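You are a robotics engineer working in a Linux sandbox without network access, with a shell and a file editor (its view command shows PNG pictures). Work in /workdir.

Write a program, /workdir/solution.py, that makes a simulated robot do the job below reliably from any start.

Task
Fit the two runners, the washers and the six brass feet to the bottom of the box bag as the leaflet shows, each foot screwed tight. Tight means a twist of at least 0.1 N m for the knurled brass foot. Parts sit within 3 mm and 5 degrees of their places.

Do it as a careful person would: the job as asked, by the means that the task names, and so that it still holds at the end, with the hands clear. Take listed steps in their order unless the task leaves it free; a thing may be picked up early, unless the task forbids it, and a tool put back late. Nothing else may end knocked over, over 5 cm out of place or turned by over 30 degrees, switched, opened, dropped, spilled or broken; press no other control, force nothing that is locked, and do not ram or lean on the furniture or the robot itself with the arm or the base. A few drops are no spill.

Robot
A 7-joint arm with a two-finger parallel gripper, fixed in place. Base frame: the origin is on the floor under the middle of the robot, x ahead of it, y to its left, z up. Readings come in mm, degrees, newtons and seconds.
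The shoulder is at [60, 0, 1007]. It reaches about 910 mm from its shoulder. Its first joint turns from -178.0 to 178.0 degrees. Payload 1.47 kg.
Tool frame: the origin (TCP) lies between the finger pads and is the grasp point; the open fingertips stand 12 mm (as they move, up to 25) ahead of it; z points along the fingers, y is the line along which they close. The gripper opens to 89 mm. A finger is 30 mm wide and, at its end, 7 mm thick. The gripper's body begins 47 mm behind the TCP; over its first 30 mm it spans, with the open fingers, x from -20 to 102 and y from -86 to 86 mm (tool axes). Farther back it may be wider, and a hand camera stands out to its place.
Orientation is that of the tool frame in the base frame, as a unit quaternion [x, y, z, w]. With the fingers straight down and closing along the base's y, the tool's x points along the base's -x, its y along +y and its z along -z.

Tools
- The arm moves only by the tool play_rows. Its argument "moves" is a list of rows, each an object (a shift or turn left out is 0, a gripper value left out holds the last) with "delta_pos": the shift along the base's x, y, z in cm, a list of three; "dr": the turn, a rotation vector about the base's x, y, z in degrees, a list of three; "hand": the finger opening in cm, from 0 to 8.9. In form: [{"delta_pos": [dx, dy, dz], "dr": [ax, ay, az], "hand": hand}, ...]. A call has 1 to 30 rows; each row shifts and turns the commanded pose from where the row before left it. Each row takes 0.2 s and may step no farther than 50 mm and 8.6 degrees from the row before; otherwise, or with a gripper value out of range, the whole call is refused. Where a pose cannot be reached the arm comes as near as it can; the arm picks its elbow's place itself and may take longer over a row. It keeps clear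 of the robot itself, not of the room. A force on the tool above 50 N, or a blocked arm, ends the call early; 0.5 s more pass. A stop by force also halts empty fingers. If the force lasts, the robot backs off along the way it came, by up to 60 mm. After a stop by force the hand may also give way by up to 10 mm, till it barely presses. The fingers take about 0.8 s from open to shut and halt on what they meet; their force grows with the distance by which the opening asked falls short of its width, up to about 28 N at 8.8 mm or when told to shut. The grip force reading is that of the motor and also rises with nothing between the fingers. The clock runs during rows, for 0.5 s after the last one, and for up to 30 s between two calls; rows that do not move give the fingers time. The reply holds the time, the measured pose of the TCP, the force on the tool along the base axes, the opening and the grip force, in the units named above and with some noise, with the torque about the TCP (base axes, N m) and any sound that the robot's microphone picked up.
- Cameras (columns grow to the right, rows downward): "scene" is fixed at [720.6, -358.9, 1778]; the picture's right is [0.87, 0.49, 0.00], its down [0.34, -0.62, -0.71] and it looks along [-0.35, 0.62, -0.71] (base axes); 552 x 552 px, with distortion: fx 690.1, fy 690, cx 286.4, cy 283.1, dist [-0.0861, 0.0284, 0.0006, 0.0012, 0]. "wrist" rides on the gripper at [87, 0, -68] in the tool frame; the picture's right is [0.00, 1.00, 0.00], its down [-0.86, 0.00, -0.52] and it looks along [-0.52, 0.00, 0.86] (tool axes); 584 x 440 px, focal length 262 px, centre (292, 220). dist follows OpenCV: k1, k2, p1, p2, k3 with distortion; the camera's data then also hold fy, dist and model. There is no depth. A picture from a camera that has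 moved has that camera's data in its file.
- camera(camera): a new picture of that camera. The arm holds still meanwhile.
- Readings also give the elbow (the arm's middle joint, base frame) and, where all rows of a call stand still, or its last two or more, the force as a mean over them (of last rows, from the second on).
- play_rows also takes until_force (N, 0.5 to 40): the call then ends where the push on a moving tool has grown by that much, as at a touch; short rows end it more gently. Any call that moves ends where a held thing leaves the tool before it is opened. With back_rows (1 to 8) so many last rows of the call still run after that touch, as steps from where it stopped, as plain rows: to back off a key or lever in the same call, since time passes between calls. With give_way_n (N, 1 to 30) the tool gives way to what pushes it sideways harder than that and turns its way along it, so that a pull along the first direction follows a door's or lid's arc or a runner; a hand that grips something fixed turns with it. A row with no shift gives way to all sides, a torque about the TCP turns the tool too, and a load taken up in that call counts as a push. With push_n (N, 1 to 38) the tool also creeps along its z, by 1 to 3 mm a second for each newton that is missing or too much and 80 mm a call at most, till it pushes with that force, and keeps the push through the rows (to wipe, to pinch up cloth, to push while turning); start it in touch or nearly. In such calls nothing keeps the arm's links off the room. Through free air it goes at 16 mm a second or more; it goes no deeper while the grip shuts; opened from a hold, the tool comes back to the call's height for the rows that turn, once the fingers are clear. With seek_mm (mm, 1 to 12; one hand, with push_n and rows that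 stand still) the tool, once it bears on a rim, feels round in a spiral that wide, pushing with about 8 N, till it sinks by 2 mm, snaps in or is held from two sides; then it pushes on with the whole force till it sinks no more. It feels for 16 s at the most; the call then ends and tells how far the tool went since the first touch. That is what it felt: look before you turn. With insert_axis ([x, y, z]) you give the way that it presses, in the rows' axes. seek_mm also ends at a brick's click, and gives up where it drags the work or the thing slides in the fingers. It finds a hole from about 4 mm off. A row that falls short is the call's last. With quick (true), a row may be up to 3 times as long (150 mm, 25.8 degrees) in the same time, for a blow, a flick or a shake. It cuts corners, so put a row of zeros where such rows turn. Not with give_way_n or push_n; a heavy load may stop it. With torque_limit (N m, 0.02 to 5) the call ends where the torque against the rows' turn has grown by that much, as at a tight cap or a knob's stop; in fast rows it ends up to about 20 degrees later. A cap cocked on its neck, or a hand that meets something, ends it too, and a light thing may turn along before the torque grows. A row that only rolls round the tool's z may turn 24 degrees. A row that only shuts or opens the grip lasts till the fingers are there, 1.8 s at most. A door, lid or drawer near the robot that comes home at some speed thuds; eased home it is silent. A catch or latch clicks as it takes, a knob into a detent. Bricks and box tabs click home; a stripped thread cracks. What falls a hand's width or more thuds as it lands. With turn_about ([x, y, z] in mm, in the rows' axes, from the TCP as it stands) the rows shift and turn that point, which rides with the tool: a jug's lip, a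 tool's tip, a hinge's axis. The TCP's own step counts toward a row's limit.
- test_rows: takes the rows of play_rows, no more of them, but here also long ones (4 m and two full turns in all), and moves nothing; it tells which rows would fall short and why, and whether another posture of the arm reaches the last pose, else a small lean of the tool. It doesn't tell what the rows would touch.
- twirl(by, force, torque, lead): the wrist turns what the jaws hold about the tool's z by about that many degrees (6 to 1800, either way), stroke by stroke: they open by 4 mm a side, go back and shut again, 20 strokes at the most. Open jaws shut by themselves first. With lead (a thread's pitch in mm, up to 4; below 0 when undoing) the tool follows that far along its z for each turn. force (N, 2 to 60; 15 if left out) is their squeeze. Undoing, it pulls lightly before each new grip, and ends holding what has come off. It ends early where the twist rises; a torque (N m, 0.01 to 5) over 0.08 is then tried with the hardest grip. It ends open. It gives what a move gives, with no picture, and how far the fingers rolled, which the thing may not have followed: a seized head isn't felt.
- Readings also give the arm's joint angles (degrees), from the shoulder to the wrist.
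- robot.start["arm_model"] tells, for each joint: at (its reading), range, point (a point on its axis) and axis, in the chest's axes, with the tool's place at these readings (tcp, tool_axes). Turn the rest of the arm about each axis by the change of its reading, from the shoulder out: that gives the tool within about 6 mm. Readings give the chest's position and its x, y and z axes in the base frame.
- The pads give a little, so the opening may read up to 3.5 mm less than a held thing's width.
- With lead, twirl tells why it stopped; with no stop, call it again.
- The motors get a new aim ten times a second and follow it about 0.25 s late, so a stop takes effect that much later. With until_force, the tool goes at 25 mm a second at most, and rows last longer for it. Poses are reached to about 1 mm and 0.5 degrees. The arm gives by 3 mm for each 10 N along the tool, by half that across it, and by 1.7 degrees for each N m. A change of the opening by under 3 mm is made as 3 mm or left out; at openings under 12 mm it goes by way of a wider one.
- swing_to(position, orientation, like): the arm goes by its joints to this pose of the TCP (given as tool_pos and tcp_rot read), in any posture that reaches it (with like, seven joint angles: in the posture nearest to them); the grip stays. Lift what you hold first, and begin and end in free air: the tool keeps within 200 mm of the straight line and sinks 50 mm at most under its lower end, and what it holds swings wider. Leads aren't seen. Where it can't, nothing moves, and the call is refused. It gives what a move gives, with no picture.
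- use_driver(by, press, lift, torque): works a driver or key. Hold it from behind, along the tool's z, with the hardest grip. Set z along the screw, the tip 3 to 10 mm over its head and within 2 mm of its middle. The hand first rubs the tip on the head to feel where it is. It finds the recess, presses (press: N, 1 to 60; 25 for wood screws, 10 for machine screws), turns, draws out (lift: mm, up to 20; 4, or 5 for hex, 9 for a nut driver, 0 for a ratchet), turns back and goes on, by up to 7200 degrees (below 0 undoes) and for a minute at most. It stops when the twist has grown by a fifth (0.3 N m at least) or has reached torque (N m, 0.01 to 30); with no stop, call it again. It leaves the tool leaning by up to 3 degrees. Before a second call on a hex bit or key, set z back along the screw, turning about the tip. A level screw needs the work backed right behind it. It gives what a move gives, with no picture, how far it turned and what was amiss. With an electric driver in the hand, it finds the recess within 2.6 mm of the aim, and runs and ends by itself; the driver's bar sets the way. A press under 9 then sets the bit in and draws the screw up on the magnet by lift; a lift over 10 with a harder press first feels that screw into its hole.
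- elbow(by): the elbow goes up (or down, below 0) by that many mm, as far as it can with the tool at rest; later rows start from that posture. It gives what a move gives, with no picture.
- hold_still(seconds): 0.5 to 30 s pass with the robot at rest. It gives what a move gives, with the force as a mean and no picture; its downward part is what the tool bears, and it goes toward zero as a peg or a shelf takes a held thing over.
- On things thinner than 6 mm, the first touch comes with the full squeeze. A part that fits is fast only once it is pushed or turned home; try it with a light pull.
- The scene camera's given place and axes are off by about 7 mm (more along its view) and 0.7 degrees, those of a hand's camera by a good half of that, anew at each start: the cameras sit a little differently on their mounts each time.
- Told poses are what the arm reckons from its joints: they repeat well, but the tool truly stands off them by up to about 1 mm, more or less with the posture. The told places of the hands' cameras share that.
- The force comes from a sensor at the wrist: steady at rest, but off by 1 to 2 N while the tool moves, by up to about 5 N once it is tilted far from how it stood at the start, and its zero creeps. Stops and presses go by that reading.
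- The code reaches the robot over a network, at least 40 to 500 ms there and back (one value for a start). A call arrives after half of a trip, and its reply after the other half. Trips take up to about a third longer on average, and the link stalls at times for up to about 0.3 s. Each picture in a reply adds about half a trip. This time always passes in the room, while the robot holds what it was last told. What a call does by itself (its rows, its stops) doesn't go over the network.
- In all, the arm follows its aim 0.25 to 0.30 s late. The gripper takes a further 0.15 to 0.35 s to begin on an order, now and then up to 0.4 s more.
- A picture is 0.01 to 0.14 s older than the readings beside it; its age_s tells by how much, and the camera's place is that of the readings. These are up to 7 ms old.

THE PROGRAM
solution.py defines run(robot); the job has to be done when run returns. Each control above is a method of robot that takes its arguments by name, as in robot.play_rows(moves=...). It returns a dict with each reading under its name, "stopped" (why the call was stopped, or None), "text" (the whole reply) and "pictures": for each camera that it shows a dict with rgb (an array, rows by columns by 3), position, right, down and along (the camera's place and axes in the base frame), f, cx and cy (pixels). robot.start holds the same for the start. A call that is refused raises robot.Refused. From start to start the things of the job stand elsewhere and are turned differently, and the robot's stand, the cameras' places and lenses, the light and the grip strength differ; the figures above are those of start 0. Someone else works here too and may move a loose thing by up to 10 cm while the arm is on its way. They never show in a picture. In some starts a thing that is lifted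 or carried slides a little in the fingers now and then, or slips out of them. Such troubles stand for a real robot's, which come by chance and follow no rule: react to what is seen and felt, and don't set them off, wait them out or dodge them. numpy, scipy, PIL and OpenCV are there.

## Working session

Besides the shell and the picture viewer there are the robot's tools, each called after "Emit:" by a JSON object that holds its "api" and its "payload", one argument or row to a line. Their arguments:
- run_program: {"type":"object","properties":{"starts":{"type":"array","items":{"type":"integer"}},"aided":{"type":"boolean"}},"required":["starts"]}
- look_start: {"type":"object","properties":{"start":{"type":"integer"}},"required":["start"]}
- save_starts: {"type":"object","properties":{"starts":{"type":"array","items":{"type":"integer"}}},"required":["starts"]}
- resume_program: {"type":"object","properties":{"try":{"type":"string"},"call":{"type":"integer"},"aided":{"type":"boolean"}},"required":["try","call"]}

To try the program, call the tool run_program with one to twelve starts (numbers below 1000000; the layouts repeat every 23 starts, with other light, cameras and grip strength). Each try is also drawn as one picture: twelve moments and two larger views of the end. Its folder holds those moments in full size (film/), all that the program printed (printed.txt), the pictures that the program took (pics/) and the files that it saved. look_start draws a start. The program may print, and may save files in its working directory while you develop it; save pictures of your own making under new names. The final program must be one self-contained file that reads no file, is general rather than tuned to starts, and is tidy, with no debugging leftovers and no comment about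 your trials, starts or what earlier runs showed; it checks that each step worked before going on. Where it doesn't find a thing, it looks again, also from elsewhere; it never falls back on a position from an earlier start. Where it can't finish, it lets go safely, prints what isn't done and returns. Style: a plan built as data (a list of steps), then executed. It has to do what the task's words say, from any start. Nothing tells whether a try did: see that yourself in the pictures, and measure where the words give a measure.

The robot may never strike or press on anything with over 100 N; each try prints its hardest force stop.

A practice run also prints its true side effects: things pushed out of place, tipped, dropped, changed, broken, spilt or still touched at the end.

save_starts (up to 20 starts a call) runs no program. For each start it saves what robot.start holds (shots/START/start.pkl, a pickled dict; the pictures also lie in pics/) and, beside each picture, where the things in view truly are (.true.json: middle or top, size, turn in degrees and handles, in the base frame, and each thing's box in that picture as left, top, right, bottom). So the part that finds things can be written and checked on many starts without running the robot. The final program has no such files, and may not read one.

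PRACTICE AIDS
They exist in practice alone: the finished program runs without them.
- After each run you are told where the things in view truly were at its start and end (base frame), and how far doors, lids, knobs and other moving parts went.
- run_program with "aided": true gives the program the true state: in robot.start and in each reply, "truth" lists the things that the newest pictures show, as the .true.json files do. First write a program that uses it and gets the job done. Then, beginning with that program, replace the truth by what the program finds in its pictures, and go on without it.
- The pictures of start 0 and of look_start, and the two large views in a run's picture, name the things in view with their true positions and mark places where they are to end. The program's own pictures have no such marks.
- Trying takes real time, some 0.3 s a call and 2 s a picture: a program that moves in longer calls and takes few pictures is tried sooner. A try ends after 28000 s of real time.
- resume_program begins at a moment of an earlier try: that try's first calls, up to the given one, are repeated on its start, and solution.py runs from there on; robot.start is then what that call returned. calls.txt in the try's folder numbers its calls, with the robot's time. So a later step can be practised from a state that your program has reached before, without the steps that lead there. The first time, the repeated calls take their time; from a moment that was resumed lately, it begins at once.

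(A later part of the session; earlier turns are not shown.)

```bash
cd /workdir && cat src/d_planning.py src/e_arm.py
```

```text
# ---------------------------------------------------------------------------------------------
# Planning

@dataclass(frozen=True, eq=False)
class Visit:
    """A pose low down and the path by which the hand leaves it, with the room along that path."""
    pose: Pose
    opening: float
    way: np.ndarray = field(default_factory=UP.copy)
    curl: np.ndarray = 0.0
    room: float = np.inf

    def backed(self, distance):
        return self.pose.shifted(self.way * distance + self.curl * distance ** 2)

    @property
    def length(self):
        return max(CRUISE - self.pose.place[2], 40) / self.way[2]

    def path(self, start, end, step=12):
        return [self.backed(at) for at in np.linspace(start, end, int(abs(end - start) / step) + 2)[1:]]

    def shifted(self, shift):
        return replace(self, pose=self.pose.shifted(shift))


def penalty(room):
    return 2 * max(8 - room, 0) + 6 * max(2 - room, 0) + 20 * max(-room, 0)


def refine(cost, start, spread, seed):
    """The option of least cost within `spread` of `start`."""
    found = differential_evolution(lambda share: min(cost(start + spread * share), 1e4), [(-1, 1)] * len(start),
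                                   x0=np.zeros(len(start)), popsize=8, maxiter=45, polish=False, seed=seed)
    return start + spread * found.x


def lowest_tip(pose, opening):
    return pose.world(fingers(opening)[0])[:, 2].min()


def releases(hold):
    """The ways to set a held part down, as (cost, pitch), the best first.

    It may be left to fall through a small tilt. A foot that cannot be turned upright in one go is
    laid on its side or, failing that, left upside down.
    """
    options = []
    for (turned, allowed, cost), sign in product(((0, 35, 0), (90, 16, 50), (180, 10, 100)), (1, -1)):
        goal = hold.lean + sign * turned
        for pitch in {*np.clip(goal + np.array([0, -8, 8, -16, 16, -24, 24, -32, 32]), *PITCH_RANGE)}:
            release = Pose(np.zeros(3), 0, pitch)
            drop = hold.part(release).bottom - lowest_tip(release, hold.kind.width)
            if abs(goal - pitch) <= (allowed if hold.kind is FOOT else 8) and drop <= 7:
                options.append((cost + 0.4 * abs(goal - pitch) + max(drop - 1, 0), pitch))
    return sorted(set(options))


class Planner:
    """Chooses poses and paths that the arm can reach and that keep clear of the terrain."""

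    def __init__(self, body, terrain):
        self.body, self.terrain, self.frame = body, terrain, terrain.grid.frame

    def reaches(self, pose, spare=0.2, least_bend=MIN_BEND):
        *_, bend, twist = self.body.posture(pose)
        return self.body.slack(pose) >= spare and bend >= least_bend and abs(twist) <= MAX_TWIST

    def strain(self, pose):
        """What speaks against a pose for the arm's sake: stretched, cramped, straight or twisted."""
        *_, bend, twist = self.body.posture(pose)
        cramped = 320 - norm(self.body.wrist(pose) - self.body.shoulder)
        return (0.3 * max(12 - self.body.slack(pose), 0) + 0.1 * max(cramped, 0)
                + 0.3 * max(EASY_BEND - bend, 0) + 0.01 * abs(twist))

    def room(self, poses, opening, hold=None):
        least = np.inf
        for pose in poses:
            points = self.body.points(pose, opening)
            if hold:
                points = np.vstack([points, hold.part(pose).body + 2 * UP])
            least = min(least, self.terrain.room(points))
        return least

    def route(self, start, goal, opening, hold):
        """The most direct of a few ways to the goal that has room enough."""
        def raised(pose):
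            return pose.shifted(UP * max(CRUISE - pose.place[2], 0))

        def over_bag(pose):
            return Pose(self.frame.world([-30, 0, CRUISE + 20]), pose.yaw)

        def merit(corners):
            poses = [pose for leg in zip([start] + corners, corners) for pose in self.body.between(*leg, 20)]
            if any(self.body.slack(pose) < 0 for pose in poses[1:]):
                return -np.inf
            return min(self.room(poses, opening, hold), enough)

        enough = min(25, self.room([start, goal], opening, hold) - 2)
        up, down = raised(start), raised(goal)
        routes = [[], [up, down], [up, replace(up, place=down.place), down],
                  [up, replace(down, place=up.place), down], [up, over_bag(up), over_bag(down), down]]
        best = max(([*corners, goal] for corners in routes), key=merit)
        if merit(best) < min(enough, 3):
            raise Setback("there is no free way")
        return best

    def visit(self, pose, opening, hold=None):
        """The roomiest way in to a pose; at full stretch it has to curl towards the robot."""
        inward = unit((self.body.shoulder - pose.place) * [1, 1, 0])
        ways = (-pose.axes[2], unit(UP - pose.axes[2]), UP)
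        best, most = Visit(pose, opening, room=-np.inf), min(self.room([pose], opening, hold), 12)
        for curl, way in product((0, 1 / 1100, 1 / 500), ways):
            visit = Visit(pose, opening, way, curl * inward)
            poses = [pose] + visit.path(0, visit.length, 10)
            if best.room < most and all(self.reaches(pose) for pose in poses):
                visit = replace(visit, room=min(self.room(poses, opening, hold), most))
                best = max(best, visit, key=lambda visit: visit.room)
        return best

    def sights(self, part):
        """Poses from which the camera has a close, free view of a part, the best first."""
        options = sorted(product((175, 215, 260, 320), (0.47, 0.85), range(0, 360, 45), (0, 45, -45, 90, -90),
                                 (CAMERA_PITCH, 10, 50)),
                         key=lambda option: option[0] * (1 + option[1]) + abs(option[3]) + abs(option[4] - 31))
        for height, slant, side, yaw, pitch in options:
            sight = UP + slant * heading(self.frame.yaw + 90 + side)
            eye = part.place + height * sight
            pose = Pose(eye, self.frame.yaw + yaw, pitch).bringing(CAMERA, eye)
            seen = (part.body - eye) @ replace(pose, pitch=pitch - CAMERA_PITCH).axes.T
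            ahead, aside = (seen[:, :2] / seen[:, 2:]).T
            if (ahead.min() > -0.08 and ahead.max() < 0.7 and np.abs(aside).max() < 0.95
                    and self.reaches(pose, 30, EASY_BEND)
                    and not any(self.terrain.hides(eye, point) for point in part.body[::len(part.body) // 9])
                    and self.room([pose, pose.shifted(UP * 40)], part.kind.width + GAP) >= 20):
                yield sight, pose

    def lookouts(self, part):
        """Two poses from which the camera sees a part closely, from different sides."""
        for apart in (0.6, 0.3):
            sights = self.sights(part)
            for sight, pose in islice(sights, 1):
                for other_sight, other_pose in sights:
                    if norm(sight - other_sight) > apart:
                        return pose, other_pose
        raise Setback(f"the {part.kind.name} cannot be looked at closely")

    def finger_pose(self, part, yaw, pitch, roll, offset, *gaps):
        """The pose that puts the pads beside a part, `offset` from their middle, as low as is wanted."""
        kind = part.kind
        pose = Pose(part.place, yaw, pitch, roll).bringing(np.array([offset, -np.diff(gaps)[0] / 2, 0]), part.place)
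        tips = np.multiply((-1, 1), np.add(gaps, kind.width / 2 + 2))
        floors = self.terrain.level(part.place + np.outer(tips, pose.axes[1]))
        wanted = -7.0 if roll else kind.tips if part.tilt < 12 and not pitch else min(kind.tips, 1.0)
        wanted -= retreat(kind.width + np.ptp(gaps)) * (np.ptp(gaps) > GAP)
        low = max(part.bottom + wanted, min(max(part.bottom, floors.min()), floors.max()) + 1.0)
        lowest = min(lowest_tip(pose, kind.width), lowest_tip(pose, kind.width + sum(gaps)))
        return pose.shifted(pose.axes[2] * (low - lowest) / pose.axes[2, 2])

    def grip_cost(self, part, pose):
        """How poor a grip is: little of the part on the pads, or awkward to set down."""
        hold = Hold.of(part, pose)
        across = np.cross(part.axis, pose.axes[1])
        line = np.linspace(*part.kind.side, 12)[:, None] * part.axis
        strip = np.stack([line - 2 * across, line + 2 * across]) @ pose.axes.T
        met = pose.axes @ (part.place - pose.place)
        strips = np.vstack([strip + hold.middle, strip + met + UP * retreat(part.kind.width + 2 * abs(met[1]))])
        share = ((np.abs(strips[..., 0]) < FINGER_HALF - 1) & (strips[..., 2] < FINGER_TIP)).all(0).mean()
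        ways = releases(hold)
        return 8 * (1 - share) + ways[0][0] if share >= 0.4 and ways else np.inf

    def grasp_options(self, part):
        """Grasps as (yaw, pitch, roll, offset, gap, gap), and how far they may be varied.

        With unequal gaps the nearer finger draws the part away from what stands beside it.
        """
        yaws, spread = self.frame.yaw + np.arange(0, 360, 15), np.array([15, 12, 10, 6, 16, 16])
        pitches, offsets = (0, 2, 5, 8, 12, 16, 22, 30, 38, 44, 50, -5, -10, -15, -20, -28), (0, -6, -12, 6, 12)
        slants = [(roll, GAP / 2, GAP / 2) for roll in (0, 7, -7, 13, -13, 18, -18)] + [(0, MIN_GAP, MIN_GAP)]
        if part.kind is WASHER:
            spread[4:] = 3
        else:
            slants += [(0, *gaps[::order]) for gaps in ((4, 24), (4, 44)) for order in (1, -1)]
        if part.kind is RUNNER:
            yaws, pitches, offsets = bearing(part.turn.apply([1, 0, 0])) + np.array([0, 180]), (0, 8, -8), (0,)
            spread[[0, 3]] = 0
        elif 12 < part.tilt < 168:
            yaws, spread[0] = bearing(part.axis) + np.array([0, 180]), 20
        return [np.array([yaw, pitch, roll, offset, *gaps])
                for yaw, pitch, (roll, *gaps), offset in product(yaws, pitches, slants, offsets)], spread

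    def grasp(self, part, shunned):
        """The best visit that takes the part, avoiding attitudes that have failed on it."""
        width = part.kind.width
        detour = 40 if self.terrain.on_bag(part.place) and part.tilt < 12 else 6

        def plainness(option):
            yaw, pitch, roll, offset, *gaps = option
            regrip = roll or part.kind is FOOT and (pitch or offset)
            tried = sum(abs(wrap(yaw - pose.yaw)) < 25 and abs(pitch - pose.pitch) < 6 for pose in shunned)
            return (0.15 * abs(pitch) + 0.5 * abs(roll) + 0.2 * abs(offset) + detour * bool(regrip)
                    + 30 * tried
                    + sum(max(0.7 * (GAP / 2 - gap), 0.09 * (gap - GAP / 2)) for gap in gaps))

        def pose_of(option):
            """The pose, the opening, and the room that the jaws find as they draw the part along."""
            pose = self.finger_pose(part, *option)
            shut = self.room([pose], width, Hold.of(part, pose)) if np.ptp(option[4:]) > GAP else np.inf
            return pose, round(width + option[4:].sum(), 1), shut + 2

        def cost(option, bound=np.inf):
            """What speaks against the final pose; infinite once it is known to exceed the bound."""
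            if min(option[4:]) < MIN_GAP or width + sum(option[4:]) > WIDE_OPEN or abs(option[2]) > MAX_ROLL:
                return np.inf
            pose, opening, shut = pose_of(option)
            beyond = max(1 - self.body.slack(pose), 0)
            if not self.reaches(pose, -10):
                return np.inf
            total = (plainness(option) + self.strain(pose) + 30 * beyond
                     + penalty(min(self.room([pose], opening), shut)))
            return total + self.grip_cost(part, pose) if total < bound else np.inf

        def way_in(option):
            pose, opening, shut = pose_of(option)
            visit = self.visit(pose, opening)
            loss = penalty(visit.room) - penalty(min(self.room([pose], opening), shut))
            return cost(option) + max(loss, 0), replace(visit, room=min(visit.room, shut))

        options, spread = self.grasp_options(part)
        best, ranked = (np.inf, None), []
        for option in sorted(options, key=plainness):
            if plainness(option) >= best[0]:
                break
            ranked.append((cost(option, best[0] + 20), option))
            if ranked[-1][0] < best[0]:
                best = min(best, way_in(option), key=first)
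        if best[0] > TIGHT and (not best[1] or best[1].room < 6):
            starts = []
            for worth, option in sorted(ranked, key=first):
                if worth < np.inf and all(abs(wrap(option[0] - other[0])) > 20 for other in starts):
                    starts.append(option)
            best = min([best] + [way_in(refine(cost, start, spread, len(shunned))) for start in starts[:3]],
                       key=first)
        if not best[1] or best[1].room < -1.5:
            raise Setback(f"the {part.kind.name} cannot be reached where it lies")
        return best[1]

    def fitting(self, hold, seat):
        """A visit that brings the held part straight down to its seat."""
        turns = (90, -90) if hold.kind is RUNNER else range(-180, 180, 15)
        poses = [Pose(seat.place, self.frame.yaw + turn, 0 if hold.kind is FOOT else hold.lean)
                 .bringing(hold.middle, seat.place) for turn in turns]
        visits = [Visit(pose, hold.kind.width + GAP) for pose in poses
                  if self.reaches(pose) and self.reaches(pose.shifted(UP * 50))]
        if not visits:
            raise Setback(f"the {hold.kind.name}'s stud cannot be reached")
        return min(visits, key=lambda visit: penalty(self.room([visit.backed(20)], visit.opening))
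                   + 3 * self.strain(visit.pose))

    def resting_place(self, hold, top, taken):
        """A visit that sets the held part down on the bag, in the lane between the studs."""
        kind, best = hold.kind, (np.inf, None)
        yaws = (90, -90) if kind is RUNNER else range(0, 360, 30)
        spots = [self.frame.world([-5 * (kind is RUNNER), y, top]) for y in (-42.5, 42.5, 0)]
        for (cost, pitch), spot, yaw, gap in product(releases(hold), spots, yaws, (GAP, 2 * MIN_GAP)):
            pose = Pose(spot, self.frame.yaw + yaw, pitch).bringing(hold.middle, spot)
            pose = pose.shifted(UP * (top - min(hold.part(pose).bottom, lowest_tip(pose, kind.width) - 0.5)))
            cost += self.strain(pose) + 0.3 * (GAP - gap) + 100 * any(norm((at - spot)[:2]) < 40 for at in taken)
            if self.reaches(pose) and cost + penalty(self.room([pose], kind.width + gap, hold)) < best[0]:
                visit = self.visit(pose, kind.width + gap, hold)
                best = min(best, (cost + penalty(visit.room), visit), key=first)
        if not best[1] or best[1].room < -1.5:
            raise Setback(f"there is nowhere to set the {kind.name} down")
        return best[1]


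# ---------------------------------------------------------------------------------------------
# The arm

class Arm:
    """Moves the tool and keeps track of the pose that it was last told to take."""

    def __init__(self, robot):
        self.robot, self.reading = robot, robot.start
        self.body = Body(robot.start)
        self.aim = self.pose

    @property
    def pose(self):
        return Pose.read(self.reading)

    @property
    def width(self):
        return self.reading["grip_width"]

    @property
    def contorted(self):
        """Whether the posture has drifted far from the plain one."""
        joints = self.reading["joint angles"]
        return abs(joints[2]) > 50 or abs(joints[4]) > 90 or joints[5] < 10

    def call(self, name, **arguments):
        try:
            reply = getattr(self.robot, name)(**arguments)
        except self.robot.Refused as refusal:
            raise Setback(f"{name} was refused: {refusal}") from None
        if "tool_pos" in reply:
            self.reading = reply
        return reply

    def act(self, name, **arguments):
        """A call that leaves the tool where it sees fit. Returns why it stopped, if it did."""
        stopped = self.call(name, **arguments)["stopped"]
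        self.aim = self.pose
        return stopped

    def follow(self, corners, step=35, opening=None, **options):
        """Go through poses in straight lines. Returns why the arm stopped, if it did."""
        poses = [self.aim]
        for corner in corners:
            poses += self.body.between(poses[-1], corner, step)
        rows = [{"delta_pos": ((b.place - a.place) / 10).tolist(),
                 "dr": (b.turn * a.turn.inv()).as_rotvec(degrees=True).tolist()}
                for a, b in zip(poses, poses[1:])] + [{}, {}, {}]
        if opening is not None:
            rows[0]["hand"] = opening / 10
        self.aim = poses[-1]
        for done in range(0, len(rows), 30):
            stopped = self.call("play_rows", moves=rows[done:done + 30], **options)["stopped"]
            if stopped:
                self.aim = self.pose
                return stopped
        miss = norm(self.pose.place - self.aim.place)
        if miss > 0.8 or np.degrees((self.pose.turn * self.aim.turn.inv()).magnitude()) > 0.5:
            self.aim = self.pose
        return "it fell short" if miss > 4 else None

    def move(self, *corners, **options):
        stopped = self.follow(corners, **options)
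        if stopped:
            raise Setback(f"the arm was stopped: {stopped}")

    def feel(self, path, force):
        """Creep along closely spaced poses until something is touched. Returns how far short it ended."""
        way = unit(path[-1].place - self.aim.place)
        self.follow(path, until_force=force)
        return (path[-1].place - self.pose.place) @ way

    def grip(self, opening):
        self.call("play_rows", moves=[{"hand": opening / 10}, {}, {}])

    def swing(self, goal):
        """Go to a pose by the joints, into the plain elbow-up posture."""
        stopped = self.act("swing_to", position=goal.place.tolist(),
                           orientation=goal.turn.as_quat().tolist(), like=self.body.posture(goal).tolist())
        if stopped:
            raise Setback(f"the arm was stopped: {stopped}")
        self.act("hold_still", seconds=0.5)

    def picture(self, camera="wrist"):
        return self.call("camera", camera=camera)["pictures"][camera]
```

```bash
cd /workdir && cat src/f_job.py
```

```text
# ---------------------------------------------------------------------------------------------
# The job

class Job:
    """The actions of which the plan is made, and what has been learnt on the way."""

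    def __init__(self, robot):
        self.arm = Arm(robot)
        self.mount, self.grey = np.zeros(6), np.full(3, 120.0)
        self.frame = self.top = self.planner = None
        self.stock = None       # the loose parts, if they are known
        self.hold = None        # the part between the jaws
        self.visit = None       # the visit on which the hand is, while it is low down
        self.misses = []        # (place, pose) of the tries that came to nothing
        self.unchecked = False  # whether a part was left at the present seat without being seen there
        self.surveys = 0
        self.fitted = []

    # Moving about

    def look(self):
        return View(self.arm.picture(), self.mount, self.grey)

    def leave(self):
        """Come back up the way the hand went down."""
        if self.visit:
            visit, self.visit = self.visit, None
            risen = (self.arm.aim.place - visit.pose.place)[2] / visit.way[2]
            visit = visit.shifted(self.arm.aim.place - visit.backed(risen).place)
            self.arm.move(*visit.path(risen, max(visit.length, risen + 5), 28))

    def go(self, pose):
        self.leave()
        if self.arm.contorted:
            self.straighten()
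        self.arm.move(*self.route(pose))

    def route(self, pose):
        return self.planner.route(self.arm.aim, pose, round(self.arm.width), self.hold)

    def home(self):
        place = self.frame.world([-100, 0, CRUISE + 90])
        return Pose(place, self.arm.body.azimuth(place))

    def straighten(self):
        """Bring the arm back to its plain posture, well above the bag."""
        arm, home = self.arm, self.home()
        if arm.follow(self.route(home)):
            arm.move(arm.aim.shifted(UP * (home.place - arm.aim.place)[2]))
        arm.swing(home)

    def enter(self, visit, short):
        """Go in along a visit's path until `short` of its pose; where it is tight, by feel."""
        self.go(visit.backed(visit.length))
        if not self.hold and abs(self.arm.width - visit.opening) > 1:
            self.arm.grip(visit.opening)
        self.visit = visit
        self.arm.move(*visit.path(visit.length, short), **({"until_force": 6} if visit.room < 5 else {}))

    def within_reach(self, pose):
        inward = unit((self.arm.body.shoulder - pose.place) * [1, 1, 0])
        while self.arm.body.slack(pose) < 15 and (self.arm.body.shoulder - pose.place) @ inward > 400:
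            pose = pose.shifted(10 * inward)
        return pose

    # Finding things

    def hover(self, spot):
        """Look straight down on a spot from high up."""
        azimuth = self.arm.body.azimuth(spot)
        self.arm.swing(self.within_reach(
            Pose(spot * [1, 1, 0] - 70 * heading(azimuth) + UP * LOOKOUT, azimuth, CAMERA_PITCH)))
        return find_leather(self.look())

    def sightings(self):
        """Patches of leather: in the fixed camera's picture, then on a sweep over the bench."""
        yield max((find_leather(View(picture)) for picture in (self.arm.picture("scene"), self.arm.picture())),
                  key=len)
        for azimuth in (0, -35, 35):
            yield self.hover(self.arm.body.shoulder + 450 * heading(azimuth))

    def find_bag(self):
        """Set up the bench frame from the outline of the bag."""
        self.arm.move(self.arm.aim.shifted(UP * max(LOOKOUT - self.arm.aim.place[2], 0)))
        for leather in self.sightings():
            if len(leather) < 500:
                continue
            leather = self.hover(leather.mean(axis=0))
            if len(leather) < 500:
                continue
            middle, sides, angle = cv2.minAreaRect(leather[:, :2].astype(np.float32))
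            if np.allclose(np.sort(sides), np.multiply(BAG_HALF, 2), atol=45):
                azimuth = self.arm.body.azimuth(np.r_[middle, 0])
                across = angle + (90 if sides[0] > sides[1] else 0)
                self.frame = Frame(middle, azimuth + (across - azimuth + 90) % 180 - 90)
                return
        raise Setback("the bag is not seen")

    def tour(self, stations):
        """Pictures from poses in the bench frame that are above everything."""
        pictures = []
        for *place, yaw, pitch in stations:
            self.arm.move(self.within_reach(Pose(self.frame.world(place), self.frame.yaw + yaw, pitch)))
            pictures.append(self.arm.picture())
        return pictures

    def overview(self):
        """Pictures of the whole bench, from other places each time."""
        shift = 30 * heading(135 * self.surveys) * (self.surveys > 0)
        self.surveys += 1
        return self.tour([(*(place + shift), 0, CAMERA_PITCH) for place in OVERVIEW])

    def get_bearings(self):
        """Find the bag, calibrate the hand's camera on its studs and map the bench."""
        self.find_bag()
        far = self.overview()
        self.grey = table_colour([View(picture) for picture in far], self.frame)
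        views = [View(picture, grey=self.grey) for picture in far + self.tour(STUD_VIEWS)]
        self.mount, self.frame, self.top = calibrate(views, self.frame)
        self.map(views[:len(far)])

    def map(self, views):
        bench = Grid(self.frame, (-300, 280), (-440, 380), 1.5)
        parts = [adjust(part, views, 5 * np.eye(3))[0]
                 for kind in STACK for part in detect(views, kind, bench, TABLE)]
        self.planner = Planner(self.arm.body, Terrain(views, self.frame, self.top, parts + self.fitted))
        bag = Grid(self.frame, (-130, 130), (-190, 190), 1.5)
        parts += [part for kind in STACK for part in detect(views, kind, bag, self.top)]
        self.stock = [part for part in parts if not any(part.near(seat) for seat in self.fitted)]

    def choose(self, kind):
        """The loose part to take next: one on the bag, else the outer runner or the clearest part."""
        if self.stock is None or not any(part.kind is kind for part in self.stock):
            self.go(self.home())
            self.arm.grip(WIDE_OPEN)
            self.map([View(picture, self.mount, self.grey) for picture in self.overview()])
        parts = [part for part in self.stock if part.kind is kind]
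        if not parts:
            raise Setback(f"no loose {kind.name} is seen")
        return min(parts, key=lambda part: (len(self.missed(part)), not self.planner.terrain.on_bag(part.place),
                                            self.frame.local(part.place)[0] * (kind is RUNNER)))

    def examine(self, rough):
        """Look closely at a part from two sides. Returns its exact pose, or None if it is not there."""
        views = []
        for pose in self.planner.lookouts(rough):
            self.go(pose)
            views.append(self.look())
        return locate(rough, views)

    def missed(self, part):
        return [pose for place, pose in self.misses if norm(place - part.place) < 12]

    # Taking and setting down

    def pick(self, kind):
        """Take a loose part and lift it clear."""
        arm = self.arm
        rough = self.choose(kind)
        shunned = [pose for pose in self.missed(rough) if pose]
        stock, self.stock = self.stock, None
        self.misses.append((rough.place, None))
        self.planner.terrain.take(rough)
        self.leave()
        arm.grip(kind.width + GAP)
        part = self.examine(rough)
        if not part:
            raise Setback(f"the {kind.name} is not where it was seen")
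        visit = self.planner.grasp(part, shunned)
        self.enter(visit, 30)
        shift = self.last_look(part)
        part, self.visit = part.nudged(shift), visit.shifted(shift)
        self.misses[-1] = (rough.place, visit.pose)
        short = arm.feel(self.visit.path(30, 0, 2), 5)
        if short > 3:
            raise Setback(f"the fingers met something {short:.0f} mm above the {kind.name}")
        arm.grip(0)
        if abs(arm.width - kind.width) > 3:
            raise Setback(f"the jaws shut to {arm.width:.0f} mm instead of on the {kind.name}")
        self.hold = Hold.of(part, arm.pose)
        self.leave()
        self.check_grip()
        self.misses.pop()
        self.stock = [other for other in stock if other is not rough]

    def last_look(self, part):
        """Make sure that the part is still there. Returns how far it is from where it was seen."""
        view = self.look()
        if self.planner.terrain.hides(view.place, part.place):
            return np.zeros(3)
        fit, error, _ = adjust(part, [view], 2 * np.eye(3)[:2], slacks=(6, 1))
        if error > 1.2 or norm(fit.place - part.place) > 4:
            raise Setback(f"the {part.kind.name} has moved")
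        return fit.place - part.place

    def check_grip(self):
        if abs(self.arm.width - self.hold.kind.width) > 4:
            kind, self.hold = self.hold.kind, None
            raise Setback(f"the {kind.name} has slipped out of the fingers")

    def let_go(self):
        self.arm.grip(self.visit.opening)
        self.hold = None

    def set_down(self):
        """Put the held part on the bag, between the studs, from where it can be taken squarely."""
        taken = [part.place for part in self.stock or ()]
        visit = self.planner.resting_place(self.hold, self.top, taken)
        self.enter(visit, 10)
        self.check_grip()
        self.arm.feel(visit.path(10, -3, 1), 2.5)
        part = self.hold.part(self.arm.pose)
        self.let_go()
        self.leave()
        if self.stock is not None:
            self.stock.append(Part(part.kind, part.place, about_z(bearing(part.turn.apply([1, 0, 0])))))

    # Fitting

    def seat(self, kind, spot):
        """A part as it is to end up."""
        below = sum(other.height for other in STACK[:STACK.index(kind)])
        spot = (spot[0], 0) if kind is RUNNER else spot
        return Part(kind, self.frame.world([*spot, self.top + below + kind.height / 2]),
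                    about_z(self.frame.yaw + 90))

    def ready(self, hold, leeway=1.0):
        """Whether a part is held so that it can go on a stud."""
        if hold.askew:
            return False
        if hold.kind is FOOT:
            return abs(hold.lean) < 3 * leeway and abs(hold.middle[0]) < 1.1 * leeway
        return PITCH_RANGE[0] <= hold.lean <= PITCH_RANGE[1]

    def bag_shift(self, view, seat):
        """How far the studs by a seat appear from where the bench frame has them."""
        shifts = []
        for spot in product(STUD_ROWS, STUD_COLUMNS):
            tip = self.frame.world([*spot, self.top + STUD_LENGTH])
            stack = sum(kind.height for kind in STACK
                        if any(self.seat(kind, spot).near(part) for part in self.fitted))
            across, along = np.abs(self.frame.local(tip) - self.frame.local(seat.place))[:2]
            if across > 1 if seat.kind is RUNNER else across + along < 1:
                fit, error, _ = adjust(Part(stud(stack), tip), [view], 2 * np.eye(3)[:2], slacks=(5, 1))
                if error < 1.2:
                    shifts.append(fit.place - tip)
        if not shifts:
            raise Setback("the stud is not where it was")
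        return np.median(shifts, axis=0)

    def line_up(self, seat):
        """Hover over a seat and see how the part lies in the jaws; then aim the visit exactly."""
        arm, kind = self.arm, seat.kind
        self.enter(self.planner.fitting(self.hold, seat), self.top + STUD_LENGTH - seat.bottom + 22)
        self.check_grip()
        view, pose = self.look(), arm.pose
        x, y, z = pose.axes
        held, error, _ = adjust(self.hold.part(pose), [view], [2 * x, 0.5 * y, z], [3 * y], slacks=(8, 1))
        if error > 1.2:
            raise Setback(f"the {kind.name} is not seen in the jaws as expected")
        self.hold = Hold.of(held, pose)
        if not self.ready(self.hold, leeway=2.0):
            raise Setback(f"the {kind.name} has slid in the jaws")
        level = replace(arm.aim, pitch=self.hold.lean) if kind is RUNNER else arm.aim
        goal = seat.place + self.bag_shift(view, seat) + arm.aim.place - pose.place
        self.visit = replace(self.visit, pose=level.bringing(pose.axes @ (held.place - pose.place), goal))

    def lower(self, seat):
        """Put the held part on its stud, as far as it goes without force."""
        kind, entry = seat.kind, self.top + STUD_LENGTH - seat.bottom
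        self.line_up(seat)
        self.arm.move(self.visit.backed(entry + 6), step=12)
        short = self.arm.feel(self.visit.path(entry + 6, -2, 1), 3) - 2
        self.check_grip()
        if short > (3 if kind is RUNNER else entry - 0.3):
            raise Setback(f"the {kind.name} does not go on its stud")

    def tighten(self):
        """Screw down the foot that is between the jaws."""
        self.hold = None
        for _ in range(4):
            stopped = self.arm.act("twirl", by=1800, lead=THREAD_PITCH, torque=TORQUE)
            if stopped and "torque" in stopped:
                return
            if stopped:
                raise Setback(f"the foot was not screwed on: {stopped}")
        raise Setback("the foot does not get tight")

    def confirm(self, seat):
        """Rise a little and see that the part sits where it belongs."""
        self.arm.move(self.arm.aim.shifted(UP * 25))
        outline = replace(seat, kind=replace(seat.kind, marks=seat.kind.marks[:1]))
        fit, error, _ = adjust(outline, [self.look()], 3 * np.eye(3)[:2], slacks=(8, 1))
        if error > 1.2 or norm(fit.place - seat.place) > 2.5:
            raise Setback(f"the {seat.kind.name} does not sit in its place")

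    def fetch(self, kind):
        """Get a part into the jaws so that it can go on a stud, by way of the bag if need be."""
        for _ in range(5):
            if not self.hold:
                self.pick(kind)
            if self.ready(self.hold):
                return
            self.set_down()
        raise Setback(f"the {kind.name} cannot be taken squarely")

    def resume(self, seat):
        """After a setback at a seat, look what is there. Returns whether the part is in place."""
        part = self.examine(seat)
        if not part or norm((part.place - seat.place)[:2]) > 2.5:
            return False
        if seat.kind is not FOOT:
            return abs(part.place[2] - seat.place[2]) < 2 and part.tilt < 4
        if part.tilt > 20:
            return False
        square = Hold(FOOT, UP * (FINGER_TIP + FOOT.side[0] + FOOT.tips), 0)
        self.enter(self.planner.fitting(square, part), 20)
        if self.arm.feel(self.visit.path(20, 0, 2), 5) > 3:
            raise Setback("the fingers do not get round the foot on its stud")
        self.tighten()
        self.confirm(seat)
        return True

    def fit(self, kind, spot):
        seat = self.seat(kind, spot)
        if not (self.unchecked and self.resume(seat)):
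            self.unchecked = False
            self.fetch(kind)
            self.lower(seat)
            stock, self.stock, self.unchecked = self.stock, None, True
            if kind is FOOT:
                self.tighten()
            else:
                self.let_go()
            self.confirm(seat)
            self.stock = stock
        self.leave()
        self.unchecked = False
        self.fitted.append(seat)
        self.planner.terrain.put(seat)

    def withdraw(self):
        """Set down whatever is still held and take the hand clear."""
        if self.hold:
            self.set_down()
        if self.planner:
            self.go(self.home())

    def recover(self):
        """Free the fingers unless they hold a part, and come up if the hand is low down."""
        if self.hold and abs(self.arm.width - self.hold.kind.width) > 4:
            self.hold = None
        if not self.hold and (self.arm.width < 10 or self.arm.reading["finger_force"] > 10):
            self.arm.grip(np.clip(self.arm.width + GAP, FOOT.width + GAP, WIDE_OPEN))
        self.leave()


@dataclass(frozen=True)
class Step:
    title: str
    action: object
    arguments: tuple = ()


def make_plan():
    rows = dict(zip(("far", "near"), STUD_ROWS))
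    columns = dict(zip(("left", "middle", "right"), STUD_COLUMNS))
    plan = [Step("find the bag and the parts", Job.get_bearings)]
    plan += [Step(f"lay the {row} runner", Job.fit, (RUNNER, (rows[row], 0))) for row in rows]
    for kind, verb in ((WASHER, "put on"), (FOOT, "screw on")):
        plan += [Step(f"{verb} the {row} {column} {kind.name}", Job.fit, (kind, (rows[row], columns[column])))
                 for row, column in product(rows, columns)]
    return plan


def attempt(job, step):
    """Carry out a step, trying again after setbacks. Returns whether it was done."""
    for _ in range(TRIES):
        try:
            job.recover()
            step.action(job, *step.arguments)
            return True
        except Setback as setback:
            print(f"{step.title}: {setback}")
    return False


def run(robot):
    job, plan = Job(robot), make_plan()
    while plan and attempt(job, plan[0]):
        plan.pop(0)
    last = Step("withdraw the hand", Job.withdraw)
    if not attempt(job, last):
        plan.append(last)
    print("Not done: " + "; ".join(step.title for step in plan) if plan else "The job is done.")
```

```bash
cd /workdir && cat dev/hook.py dev/fast.py dev/ed.py dev/off.py dev/tr.sh dev/t35.py dev/lg.py dev/pic.py; ls; ls runs 2>/dev/null | tail -30
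```

```text
# ---- development hook
import pickle, traceback, time as _time
LOG = []; REAL = {}
def _note(*a): print(' '.join(np.array2string(np.asarray(x,float),precision=1,suppress_small=True,max_line_width=200) if isinstance(x,(np.ndarray,list,float)) else str(x) for x in a), file=_F, flush=True)
_F = open('trace.txt','w')
_call = Arm.call
def _logged(self, name, **k):
    t0=_time.time(); r = _call(self, name, **k); n = len(LOG)+1; REAL[name]=REAL.get(name,0)+_time.time()-t0
    keep = {x: r[x] for x in r if x not in ('pictures',)}
    if name == 'camera': keep['picture'] = r['pictures'][k['camera']]
    LOG.append((name, k, keep))
    if name != 'camera' and (r['stopped'] or name != 'play_rows' or 'sound' in r['text'] or 'until_force' in k):
        _note(' ', n, name, f"t{r['t']:.0f}", np.array(r['tool_pos']), 'F', np.array(r['ft_force']), 'g', r['grip_width'], 'J', np.array(r['joint angles'])[[0,2,4,5,6]].round(), str(r['stopped'])[:60], [x for x in r['text'].split('\n') if 'sound' in x or 'rolled' in x].__repr__())
    return r
Arm.call = _logged
def _truth(part):
    T = [o for n,k,r in LOG[-12:] for o in (r.get('truth') or []) if part.kind.name in o['name'] and 'rest' not in o['name']][::-1]
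    T = [o for o in (LOG[-1][2].get('truth') or []) if part.kind.name in o['name'] and 'rest' not in o['name']]
    if not T: return ''
    o = min(T, key=lambda o: norm(o['centre']-part.place)); return f"true-est {np.round(o['centre']-part.place,1)} tilt {o['tilt']}"
_adjust, _depth = adjust, [0]
def adjust(part, views, *a, **k):
    r = _adjust(part, views, *a, **k)
    caller = traceback.extract_stack(limit=3); who = caller[1].name if not caller[1].name.startswith('<') else caller[0].name
    if who not in ('detect','locate','map'): _note('   ', len(LOG), who, part.kind.name, 'shift', r[0].place-part.place, f'tilt {r[0].tilt:.1f} err {r[1]:.2f}', _truth(r[0]))
    return r
_locate = locate
def locate(part, views):
    r = _locate(part, views)
    _note('   ', len(LOG), 'locate', part.kind.name, part.place, *(['None'] if r is None else ['shift', r.place-part.place, f'tilt {r.tilt:.0f}', _truth(r)]))
    return r
_grasp = Planner.grasp
def _g(self, part, sh):
    v = _grasp(self, part, sh); h = Hold.of(part, v.pose)
    _note('    grasp', self.frame.local(part.place), f'yaw {wrap(v.pose.yaw-self.frame.yaw):.0f} p {v.pose.pitch:.0f} r {v.pose.roll:.0f} o {v.opening:.0f} room {v.room:.0f} slack {self.body.slack(v.pose):.0f}', h.middle, f'lean {h.lean:.0f}')
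    return v
Planner.grasp = _g
_rest = Planner.resting_place
def _r(self, hold, top, taken):
    v = _rest(self, hold, top, taken); q = hold.part(v.pose)
    _note('    rest', self.frame.local(q.place), f'yaw {wrap(v.pose.yaw-self.frame.yaw):.0f} p {v.pose.pitch:.0f} o {v.opening:.0f} room {v.room:.0f} tilt {q.tilt:.0f}')
    return v
Planner.resting_place = _r
_map = Job.map
def _m(self, views):
    _map(self, views); _note('    map', len(LOG), [sum(p.kind is k for p in self.stock) for k in STACK].__repr__(), 'edge', self.planner.terrain.edge, 'top', self.top, self.mount)
Job.map = _m
_attempt = attempt
def attempt(job, step):
    _note('#', len(LOG), step.title); LOG_JOB[:] = [job]
    return _attempt(job, step)
LOG_JOB = []
_init = Setback.__init__
def _si(self, m): _note('  !!', len(LOG), m); _init(self, m)
Setback.__init__ = _si
_run = run
def run(robot):
    t0 = _time.time()
    try: _run(robot)
    finally:
        j = LOG_JOB[0]
        _note('real', round(_time.time()-t0), 'calls', len(LOG), 't', j.arm.reading['t'], {k:round(v) for k,v in REAL.items()})
        pickle.dump(dict(log=LOG, mount=j.mount, grey=j.grey, top=j.top, frame=j.frame and (j.frame.origin, j.frame.yaw)), open('log.pkl','wb'))

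# ---- fast mode: only start the thread
def _short(self):
    self.hold = None; self.arm.act("twirl", by=300, lead=THREAD_PITCH, torque=TORQUE)
Job.tighten = _short
_confirm = Job.confirm
Job.confirm = lambda self, seat: _confirm(self, seat.nudged(UP * 4) if seat.kind is FOOT else seat)
def sub(p,*pairs):
    p='/workdir/src/'+p; s=open(p).read()
    for a,b in zip(pairs[::2],pairs[1::2]):
        assert s.count(a)==1,(s.count(a),a)
        s=s.replace(a,b)
    open(p,'w').write(s)
def between(p,a,b,new):
    p='/workdir/src/'+p; s=open(p).read(); i=s.index(a); j=s.index(b,i) if b else len(s)
    open(p,'w').write(s[:i]+new+s[j:])
import sys,pickle,glob,json,time; sys.path.insert(0,'dev')
for fn in sorted(glob.glob('src/[a-z]_*.py')): exec(compile(open(fn).read(),fn,'exec'))
from show import tile
np.set_printoptions(linewidth=200,suppress=True,precision=1)
def load13(s):
    log=pickle.load(open(f'runs/013_start{s}/log.pkl','rb')); c,f=dict(log)['frame']; fr=Frame(c,f)
    pics=[r['pictures']['wrist'] for t,r in log if t in('first','survey','bag')]
    grey=table_colour([View(p) for p in pics[:7]],fr); V=[View(p,grey=grey) for p in pics]
    mount,fr,top=calibrate(V,fr); T={}
    for t,r in log:
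        if t in('first','survey'):
            for o in r['truth']: T[(o['name'],tuple(o['centre']))]=o
    return V,mount,fr,top,list(T.values())
class Log:
    def __init__(s,name):
        d=pickle.load(open(f'runs/{name}/log.pkl','rb')); s.log=d['log']; s.mount=d['mount']; s.grey=d['grey']; s.top=d['top']; s.frame=Frame(*d['frame']); s.name=name
        s.trace=open(f'runs/{name}/trace.txt').read().split('\n')
    def view(s,n): return View(s.log[n-1][2]['picture'],s.mount,s.grey)
    def pose(s,n):
        while 'tool_pos' not in s.log[n-1][2]: n-=1
        return Pose.read(s.log[n-1][2])
    def truth(s,n,name,near):
        T=[o for o in s.log[n-1][2]['truth'] if name in o['name'] and 'rest' not in o['name']]
        return min(T,key=lambda o:norm(o['centre']-near))
    def calls(s,tag): return [int(l.split()[0]) for l in s.trace if tag in l]
def survey(L, k=0):
    """planner and parts from the k-th survey of a logged run"""
    n=L.calls('    map ')[k] if False else [int(l.split()[1]) for l in L.trace if l.startswith('    map ')][k]
    cams=[i+1 for i,(name,a,r) in enumerate(L.log[:n]) if name=='camera']
    cams=cams[-11:-4] if k==0 else cams[-7:]
    V=[L.view(i) for i in cams]; g=Grid(L.frame,(-300,280),(-440,380),1.5)
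    PP=[adjust(p,V,5*np.eye(3))[0] for kind in STACK for p in detect(V,kind,g,TABLE)]
    s=int(L.name.split('start')[1]); body=Body(pickle.load(open(f'shots/{s%23}/start.pkl','rb')))
    return Planner(body,Terrain(V,L.frame,L.top,PP)),PP,V
def why(pl,p,pose,opening):
    pts=pl.body.points(pose,opening); r=np.array([pl.terrain.room(q[None]) for q in pts]); k=r.argmin()
    return f"room {r.min():.1f} at {pl.frame.local(pts[k])} tool {pose.axes@(pts[k]-pose.place)} reach {pl.reaches(pose)} slack {pl.body.slack(pose):.0f} bend {pl.body.posture(pose)[5]:.0f}"
#!/bin/sh
# setbacks with context
f=runs/$1/trace.txt
grep -B${2:-4} '!!' $f | cut -c1-${3:-170}
tail -1 $f
exec(open('dev/off.py').read())
ims=[]
for name,n in eval(sys.argv[1]):
    L=Log(name); v=L.view(n); a=v.rgb[130:370,172:412]
    ims.append(cv2.resize(np.clip(a[...,::-1]*1.6,0,255).astype(np.uint8),None,fx=1.25,fy=1.25))
cv2.imwrite('dev/v.png',tile(ims,4,1))
import pickle,sys,numpy as np
d=pickle.load(open(f'runs/{sys.argv[1]}/log.pkl','rb'))
for i in range(int(sys.argv[2]),int(sys.argv[3])+1):
    n,k,r=d['log'][i-1]
    if n=='camera': print(i,'camera'); continue
    m=k.get('moves',[]); dp=np.sum([x.get('delta_pos',[0,0,0]) for x in m],axis=0)*10 if m else ''; dr=np.sum([x.get('dr',[0,0,0]) for x in m],axis=0) if m else ''
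    ex=[x[:230] for x in r['text'].split('\n') if x.split(':')[0] not in ('t','tool_pos','tcp_rot','ft_force','wrist_torque','grip_width','finger_force','joint angles','elbow','chest position','chest axes',"joints allow a turn about the tool's z of")]
    print(i,n,len(m),np.round(dp,1) if m else k,np.round(dr) if m else '','->',r['tool_pos'],'F',r['ft_force'],'g',r['grip_width'],r['finger_force'],np.round(r['joint angles']).astype(int).tolist(),*ex)
import pickle,sys,cv2,numpy as np
sys.path.insert(0,'dev'); from show import tile
d=pickle.load(open(f'runs/{sys.argv[1]}/log.pkl','rb')); cols=int(sys.argv[2]); crop=sys.argv[3]; ims=[]
for n in sys.argv[4:]:
    im=np.ascontiguousarray(d['log'][int(n)-1][2]['picture']['rgb'][...,::-1])
    if crop=='c': im=cv2.resize(im[130:330,192:392],None,fx=2.5,fy=2.5,interpolation=cv2.INTER_CUBIC)
    cv2.putText(im,n,(5,20),0,.6,(0,255,255),2); ims.append(im)
cv2.imwrite('dev/v.png',tile(ims,cols))
__pycache__
build.sh
dev
pics
runs
shots
solution.py
src
start0
013_start18
013_start19
013_start20
013_start3
013_start7
013_start9
014_start2
015_start2
016_start2
017_start9
018_start1
019_start11
019_start13
019_start17
019_start2
020_start17
021_start17
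021_start2
022_start0
022_start1
022_start10
022_start13
022_start14
022_start15
022_start17
022_start20
022_start3
022_start5
022_start7
022_start9
```

```bash
cd /workdir && for r in 022_start0 022_start15; do echo == $r; grep -n "line_up washer" runs/$r/trace.txt | cut -c1-170; done; python3 dev/t35.py "[('022_start0',178),('022_start0',217),('022_start15',153)]"
```

```text
== 022_start0
80:    178 line_up washer shift [0. 0. 0.] tilt 0.2 err inf true-est [-0.5 -0.7 -0.2] tilt 1
84:    185 line_up washer shift [-0.3 -0.4 -0.5] tilt 1.1 err 0.82 true-est [-0.2  0.5  1. ] tilt 1
101:    217 line_up washer shift [0. 0. 0.] tilt 0.2 err inf true-est [-0.1 -0.5  0.1] tilt 0
105:    224 line_up washer shift [-0.4 -1.2 -0.1] tilt 0.2 err 0.69 true-est [0.1 0.4 0.9] tilt 0
120:    253 line_up washer shift [-1.1 -0.9 -0.5] tilt 8.9 err 0.84 true-est [0.1 0.3 0.2] tilt 0
131:    276 line_up washer shift [-0.1 -0.4 -0.7] tilt 0.5 err 0.57 true-est [0.3 0.4 0.9] tilt 0
140:    296 line_up washer shift [-0.  -0.7 -0.5] tilt 0.2 err 0.46 true-est [-0.6 -0.3  1. ] tilt 0
153:    322 line_up washer shift [-0.5 -0.4 -0.7] tilt 2.7 err 0.42 true-est [-0.3 -0.3  0.2] tilt 0
== 022_start15
52:    133 line_up washer shift [-0.4  0.1 -0.4] tilt 0.6 err 0.73 true-est [1.  0.3 0.1] tilt 0
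61:    153 line_up washer shift [0. 0. 0.] tilt 0.1 err inf true-est [-0.4 -0.2 -0.4] tilt 0
63:    157 line_up washer shift [-0.3  0.  -0.1] tilt 0.1 err 0.71 true-est [0.2 0.3 0.2] tilt 0
72:    177 line_up washer shift [-0.4 -0.6 -0.5] tilt 0.9 err 0.52 true-est [0.3 0.9 1. ] tilt 0
81:    197 line_up washer shift [-0.4 -0.3 -0.2] tilt 0.4 err 0.45 true-est [0.4 1.4 0.9] tilt 0
90:    217 line_up washer shift [-0.3 -0.3 -0.3] tilt 0.4 err 0.54 true-est [0.8 0.5 0.3] tilt 0
102:    256 line_up washer shift [-1.1 -1.   0.1] tilt 0.5 err 0.43 true-est [1.3 1.4 1.1] tilt 0
```

View /workdir/dev/v.png

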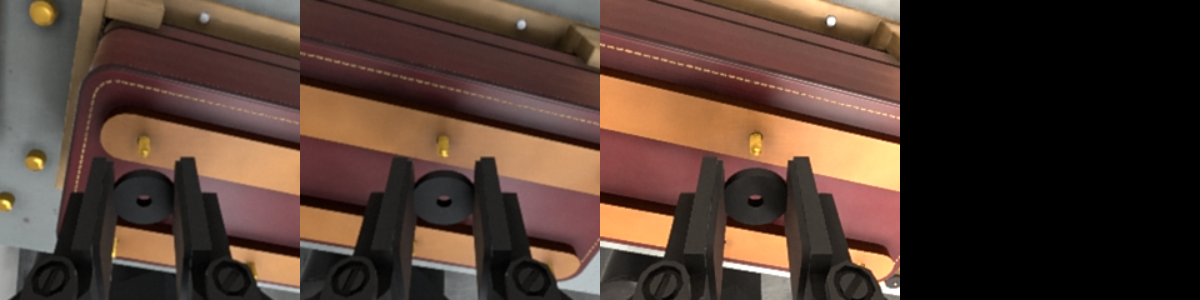

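```bash
cd /workdir && for r in 022_start0 022_start15 022_start17 022_start3 022_start1 022_start14; do echo == $r; grep -A3 "bag_shift stud" runs/$r/trace.txt | grep -B1 -A1 "g 2[34]\." | grep -v '^--' | cut -c1-190 | tail -18; done
```

```text
== 022_start0
    224 bag_shift stud shift [-0.4 -0.2  0. ] tilt 0.0 err 0.27 
  226 play_rows t532 [400.4 507.1 896.3] F [ 1.1 -0.4  0.8] g 23.2 J [-88. 131.  32.  68. -22.] stopped in row 18: the force on the tool changed by as much  []
    229 confirm washer shift [ 0.1 -0.2  0. ] tilt 0.0 err 0.12 true-est [-0.4 -0.2 -0.1] tilt 0
    276 bag_shift stud shift [0.  0.2 0. ] tilt 0.0 err 0.39 
  278 play_rows t655 [287.8 514.3 896.1] F [ 0.8 -0.7  0.9] g 23.2 J [ 30.  42. -21.  60.  20.] stopped in row 20: the force on the tool changed by as much  []
    281 confirm washer shift [-0.2  0.1  0. ] tilt 0.0 err 0.17 true-est [-0.8 -0.3 -0.1] tilt 0
== 022_start15
    133 bag_shift stud shift [0.3 0.5 0. ] tilt 0.0 err 0.41 
  135 play_rows t249 [340.1 637.3 896.3] F [ 0.  -0.5  1. ] g 23.2 J [65.  3. -2. 79.  7.] stopped in row 18: the force on the tool changed by as much  []
    138 confirm washer shift [-0.1  0.9  0. ] tilt 0.0 err 0.11 true-est [ 0.5  0.1 -0.5] tilt 0
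    197 bag_shift stud shift [0.2 0.4 0. ] tilt 0.0 err 0.42 
  199 play_rows t371 [287.5 585.  896.1] F [0.4 0.  1. ] g 23.9 J [ 52.  23. -14.  66.   2.] stopped in row 18: the force on the tool changed by as much  []
    202 confirm washer shift [-0.5  1.3  0. ] tilt 0.0 err 0.18 true-est [ 0.2  0.1 -0.5] tilt 0
== 022_start17
    147 bag_shift stud shift [0.7 0.6 0. ] tilt 0.0 err 0.44 
  149 play_rows t278 [436.1 543.  901.7] F [-0.6 -0.3  0.2] g 23.9 J [49. 10. -8. 71. -1.] stopped in row 11: the force on the tool changed by as much  []
    152 confirm washer shift [-3.1 -4.2  0. ] tilt 0.0 err 0.80 true-est [3.7 6.7 6.9] tilt 45
== 022_start3
    130 bag_shift stud shift [0.5 0.2 0. ] tilt 0.0 err 0.34 
  132 play_rows t266 [269.3 638.9 901.4] F [ 0.  -0.2  0.1] g 23.9 J [ 61.  18. -14.  74.   3.] stopped in row 13: the force on the tool changed by as much  []
    135 confirm washer shift [1.  0.2 0. ] tilt 0.0 err 0.17 true-est [ 0.1 -0.8 -0.8] tilt 0
    150 bag_shift stud shift [0.6 0.3 0. ] tilt 0.0 err 0.39 
  152 play_rows t306 [329.6 578.1 901.1] F [ 0.1 -0.2 -0.1] g 23.9 J [ 55.  15. -10.  67.  10.] stopped in row 13: the force on the tool changed by as much  []
    155 confirm washer shift [-0.2 -0.3  0. ] tilt 0.0 err 0.08 true-est [ 0.1 -0.2 -0.8] tilt 0
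    170 bag_shift stud shift [0.3 0.2 0. ] tilt 0.0 err 0.44 
  172 play_rows t347 [390.  517.9 900.6] F [-1.1 -1.6 -0.4] g 23.9 J [48. 13. -8. 64.  2.] stopped in row 13: the force on the tool changed by as much  []
    175 confirm washer shift [ 0.4 -0.2  0. ] tilt 0.0 err 0.09 true-est [-0.6 -0.3 -0.8] tilt 0
    190 bag_shift stud shift [-0.  -0.3  0. ] tilt 0.0 err 0.53 
  192 play_rows t393 [216.8 587.4 897.7] F [0.2 0.  0.4] g 23.9 J [65. 14. -8. 72.  5.] stopped in row 19: the force on the tool changed by as much  []
    195 confirm washer shift [-0.1  0.4  0. ] tilt 0.0 err 0.22 true-est [-0.5 -0.6 -0.8] tilt 0
    210 bag_shift stud shift [0.  0.3 0. ] tilt 0.0 err 0.46 
  212 play_rows t434 [277.1 526.2 901.3] F [ 0.2 -0.4  0. ] g 23.9 J [54. 16. -7. 59. -3.] stopped in row 12: the force on the tool changed by as much  []
    215 confirm washer shift [0.1 0.1 0. ] tilt 0.0 err 0.30 true-est [ 0.1 -0.2 -0.8] tilt 0
    230 bag_shift stud shift [0.2 0.1 0. ] tilt 0.0 err 0.46 
  232 play_rows t476 [337.6 466.  902.3] F [-0.1 -0.6  0.4] g 23.9 J [46. 15. -5. 57.  3.] stopped in row 12: the force on the tool changed by as much  []
    235 confirm washer shift [ 0.7 -0.6  0. ] tilt 0.0 err 0.16 true-est [-0.6 -0.5 -0.8] tilt 0
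== 022_start1
    86 bag_shift stud shift [0.3 0.  0. ] tilt 0.0 err 0.39 
  88 play_rows t170 [591.9 261.5 901.2] F [ 0.2  0.2 -0.1] g 24. J [22.  5. -3. 61. -2.] stopped in row 12: the force on the tool changed by as much  []
    91 confirm washer shift [-0.6 -0.1  0. ] tilt 0.0 err 0.23 true-est [-0.7 -0.9 -0.3] tilt 0
    106 bag_shift stud shift [ 0.2 -0.2  0. ] tilt 0.0 err 0.43 
  108 play_rows t212 [596.4 177.2 898.2] F [0.2 0.1 0.9] g 24. J [16.  3. -1. 75.  4.] stopped in row 19: the force on the tool changed by as much  []
    111 confirm washer shift [0.1 0.9 0. ] tilt 0.0 err 0.11 true-est [-0.5 -1.9 -0.3] tilt 0
    126 bag_shift stud shift [ 0.3 -0.2  0. ] tilt 0.0 err 0.26 
  128 play_rows t251 [591.6  90.7 896. ] F [0.2 0.  0.9] g 24. J [ 6.  4. -1. 56. -4.] stopped in row 19: the force on the tool changed by as much  []
    131 confirm washer shift [0.1 0.3 0. ] tilt 0.0 err 0.12 true-est [-0.6 -1.3 -0.3] tilt 0
    146 bag_shift stud shift [-0.4 -0.1  0. ] tilt 0.0 err 0.46 
  148 play_rows t290 [518.3 261.1 896.2] F [0.4 0.2 0.9] g 24. J [ 6. 26. -9. 56.  6.] stopped in row 19: the force on the tool changed by as much  []
    151 confirm washer shift [ 0.3 -0.2  0. ] tilt 0.0 err 0.29 true-est [-0.6 -0.7 -0.3] tilt 0
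    186 bag_shift stud shift [ 0.3 -0.   0. ] tilt 0.0 err 0.37 
  188 play_rows t365 [519.6  91.6 897.2] F [0.8 0.3 0.8] g 24. J [-1. 12. -2. 59. -2.] stopped in row 18: the force on the tool changed by as much  []
    191 confirm washer shift [0.7 0.6 0. ] tilt 0.0 err 0.19 true-est [-1.2 -1.6 -0.3] tilt 0
== 022_start14
    152 bag_shift stud shift [-0.3 -0.5  0. ] tilt 0.0 err 0.47 
  154 play_rows t332 [435.4 540.9 900.9] F [ 0.1 -0.4 -0.2] g 23.9 J [52.  6. -4. 70. -3.] stopped in row 13: the force on the tool changed by as much  []
    157 confirm washer shift [-0.7 -1.3  0. ] tilt 0.0 err 0.09 true-est [-0.8  0.4 -0.9] tilt 0
    192 bag_shift stud shift [-0.3 -1.1  0. ] tilt 0.0 err 0.53 
  194 play_rows t420 [322.6 548.5 897.3] F [-0.2 -0.6  0.5] g 23.9 J [57. 10. -6. 63.  8.] stopped in row 17: the force on the tool changed by as much  []
    197 confirm washer shift [ 0.2 -0.4  0. ] tilt 0.0 err 0.32 true-est [-0.3 -0.4 -0.9] tilt 0
```

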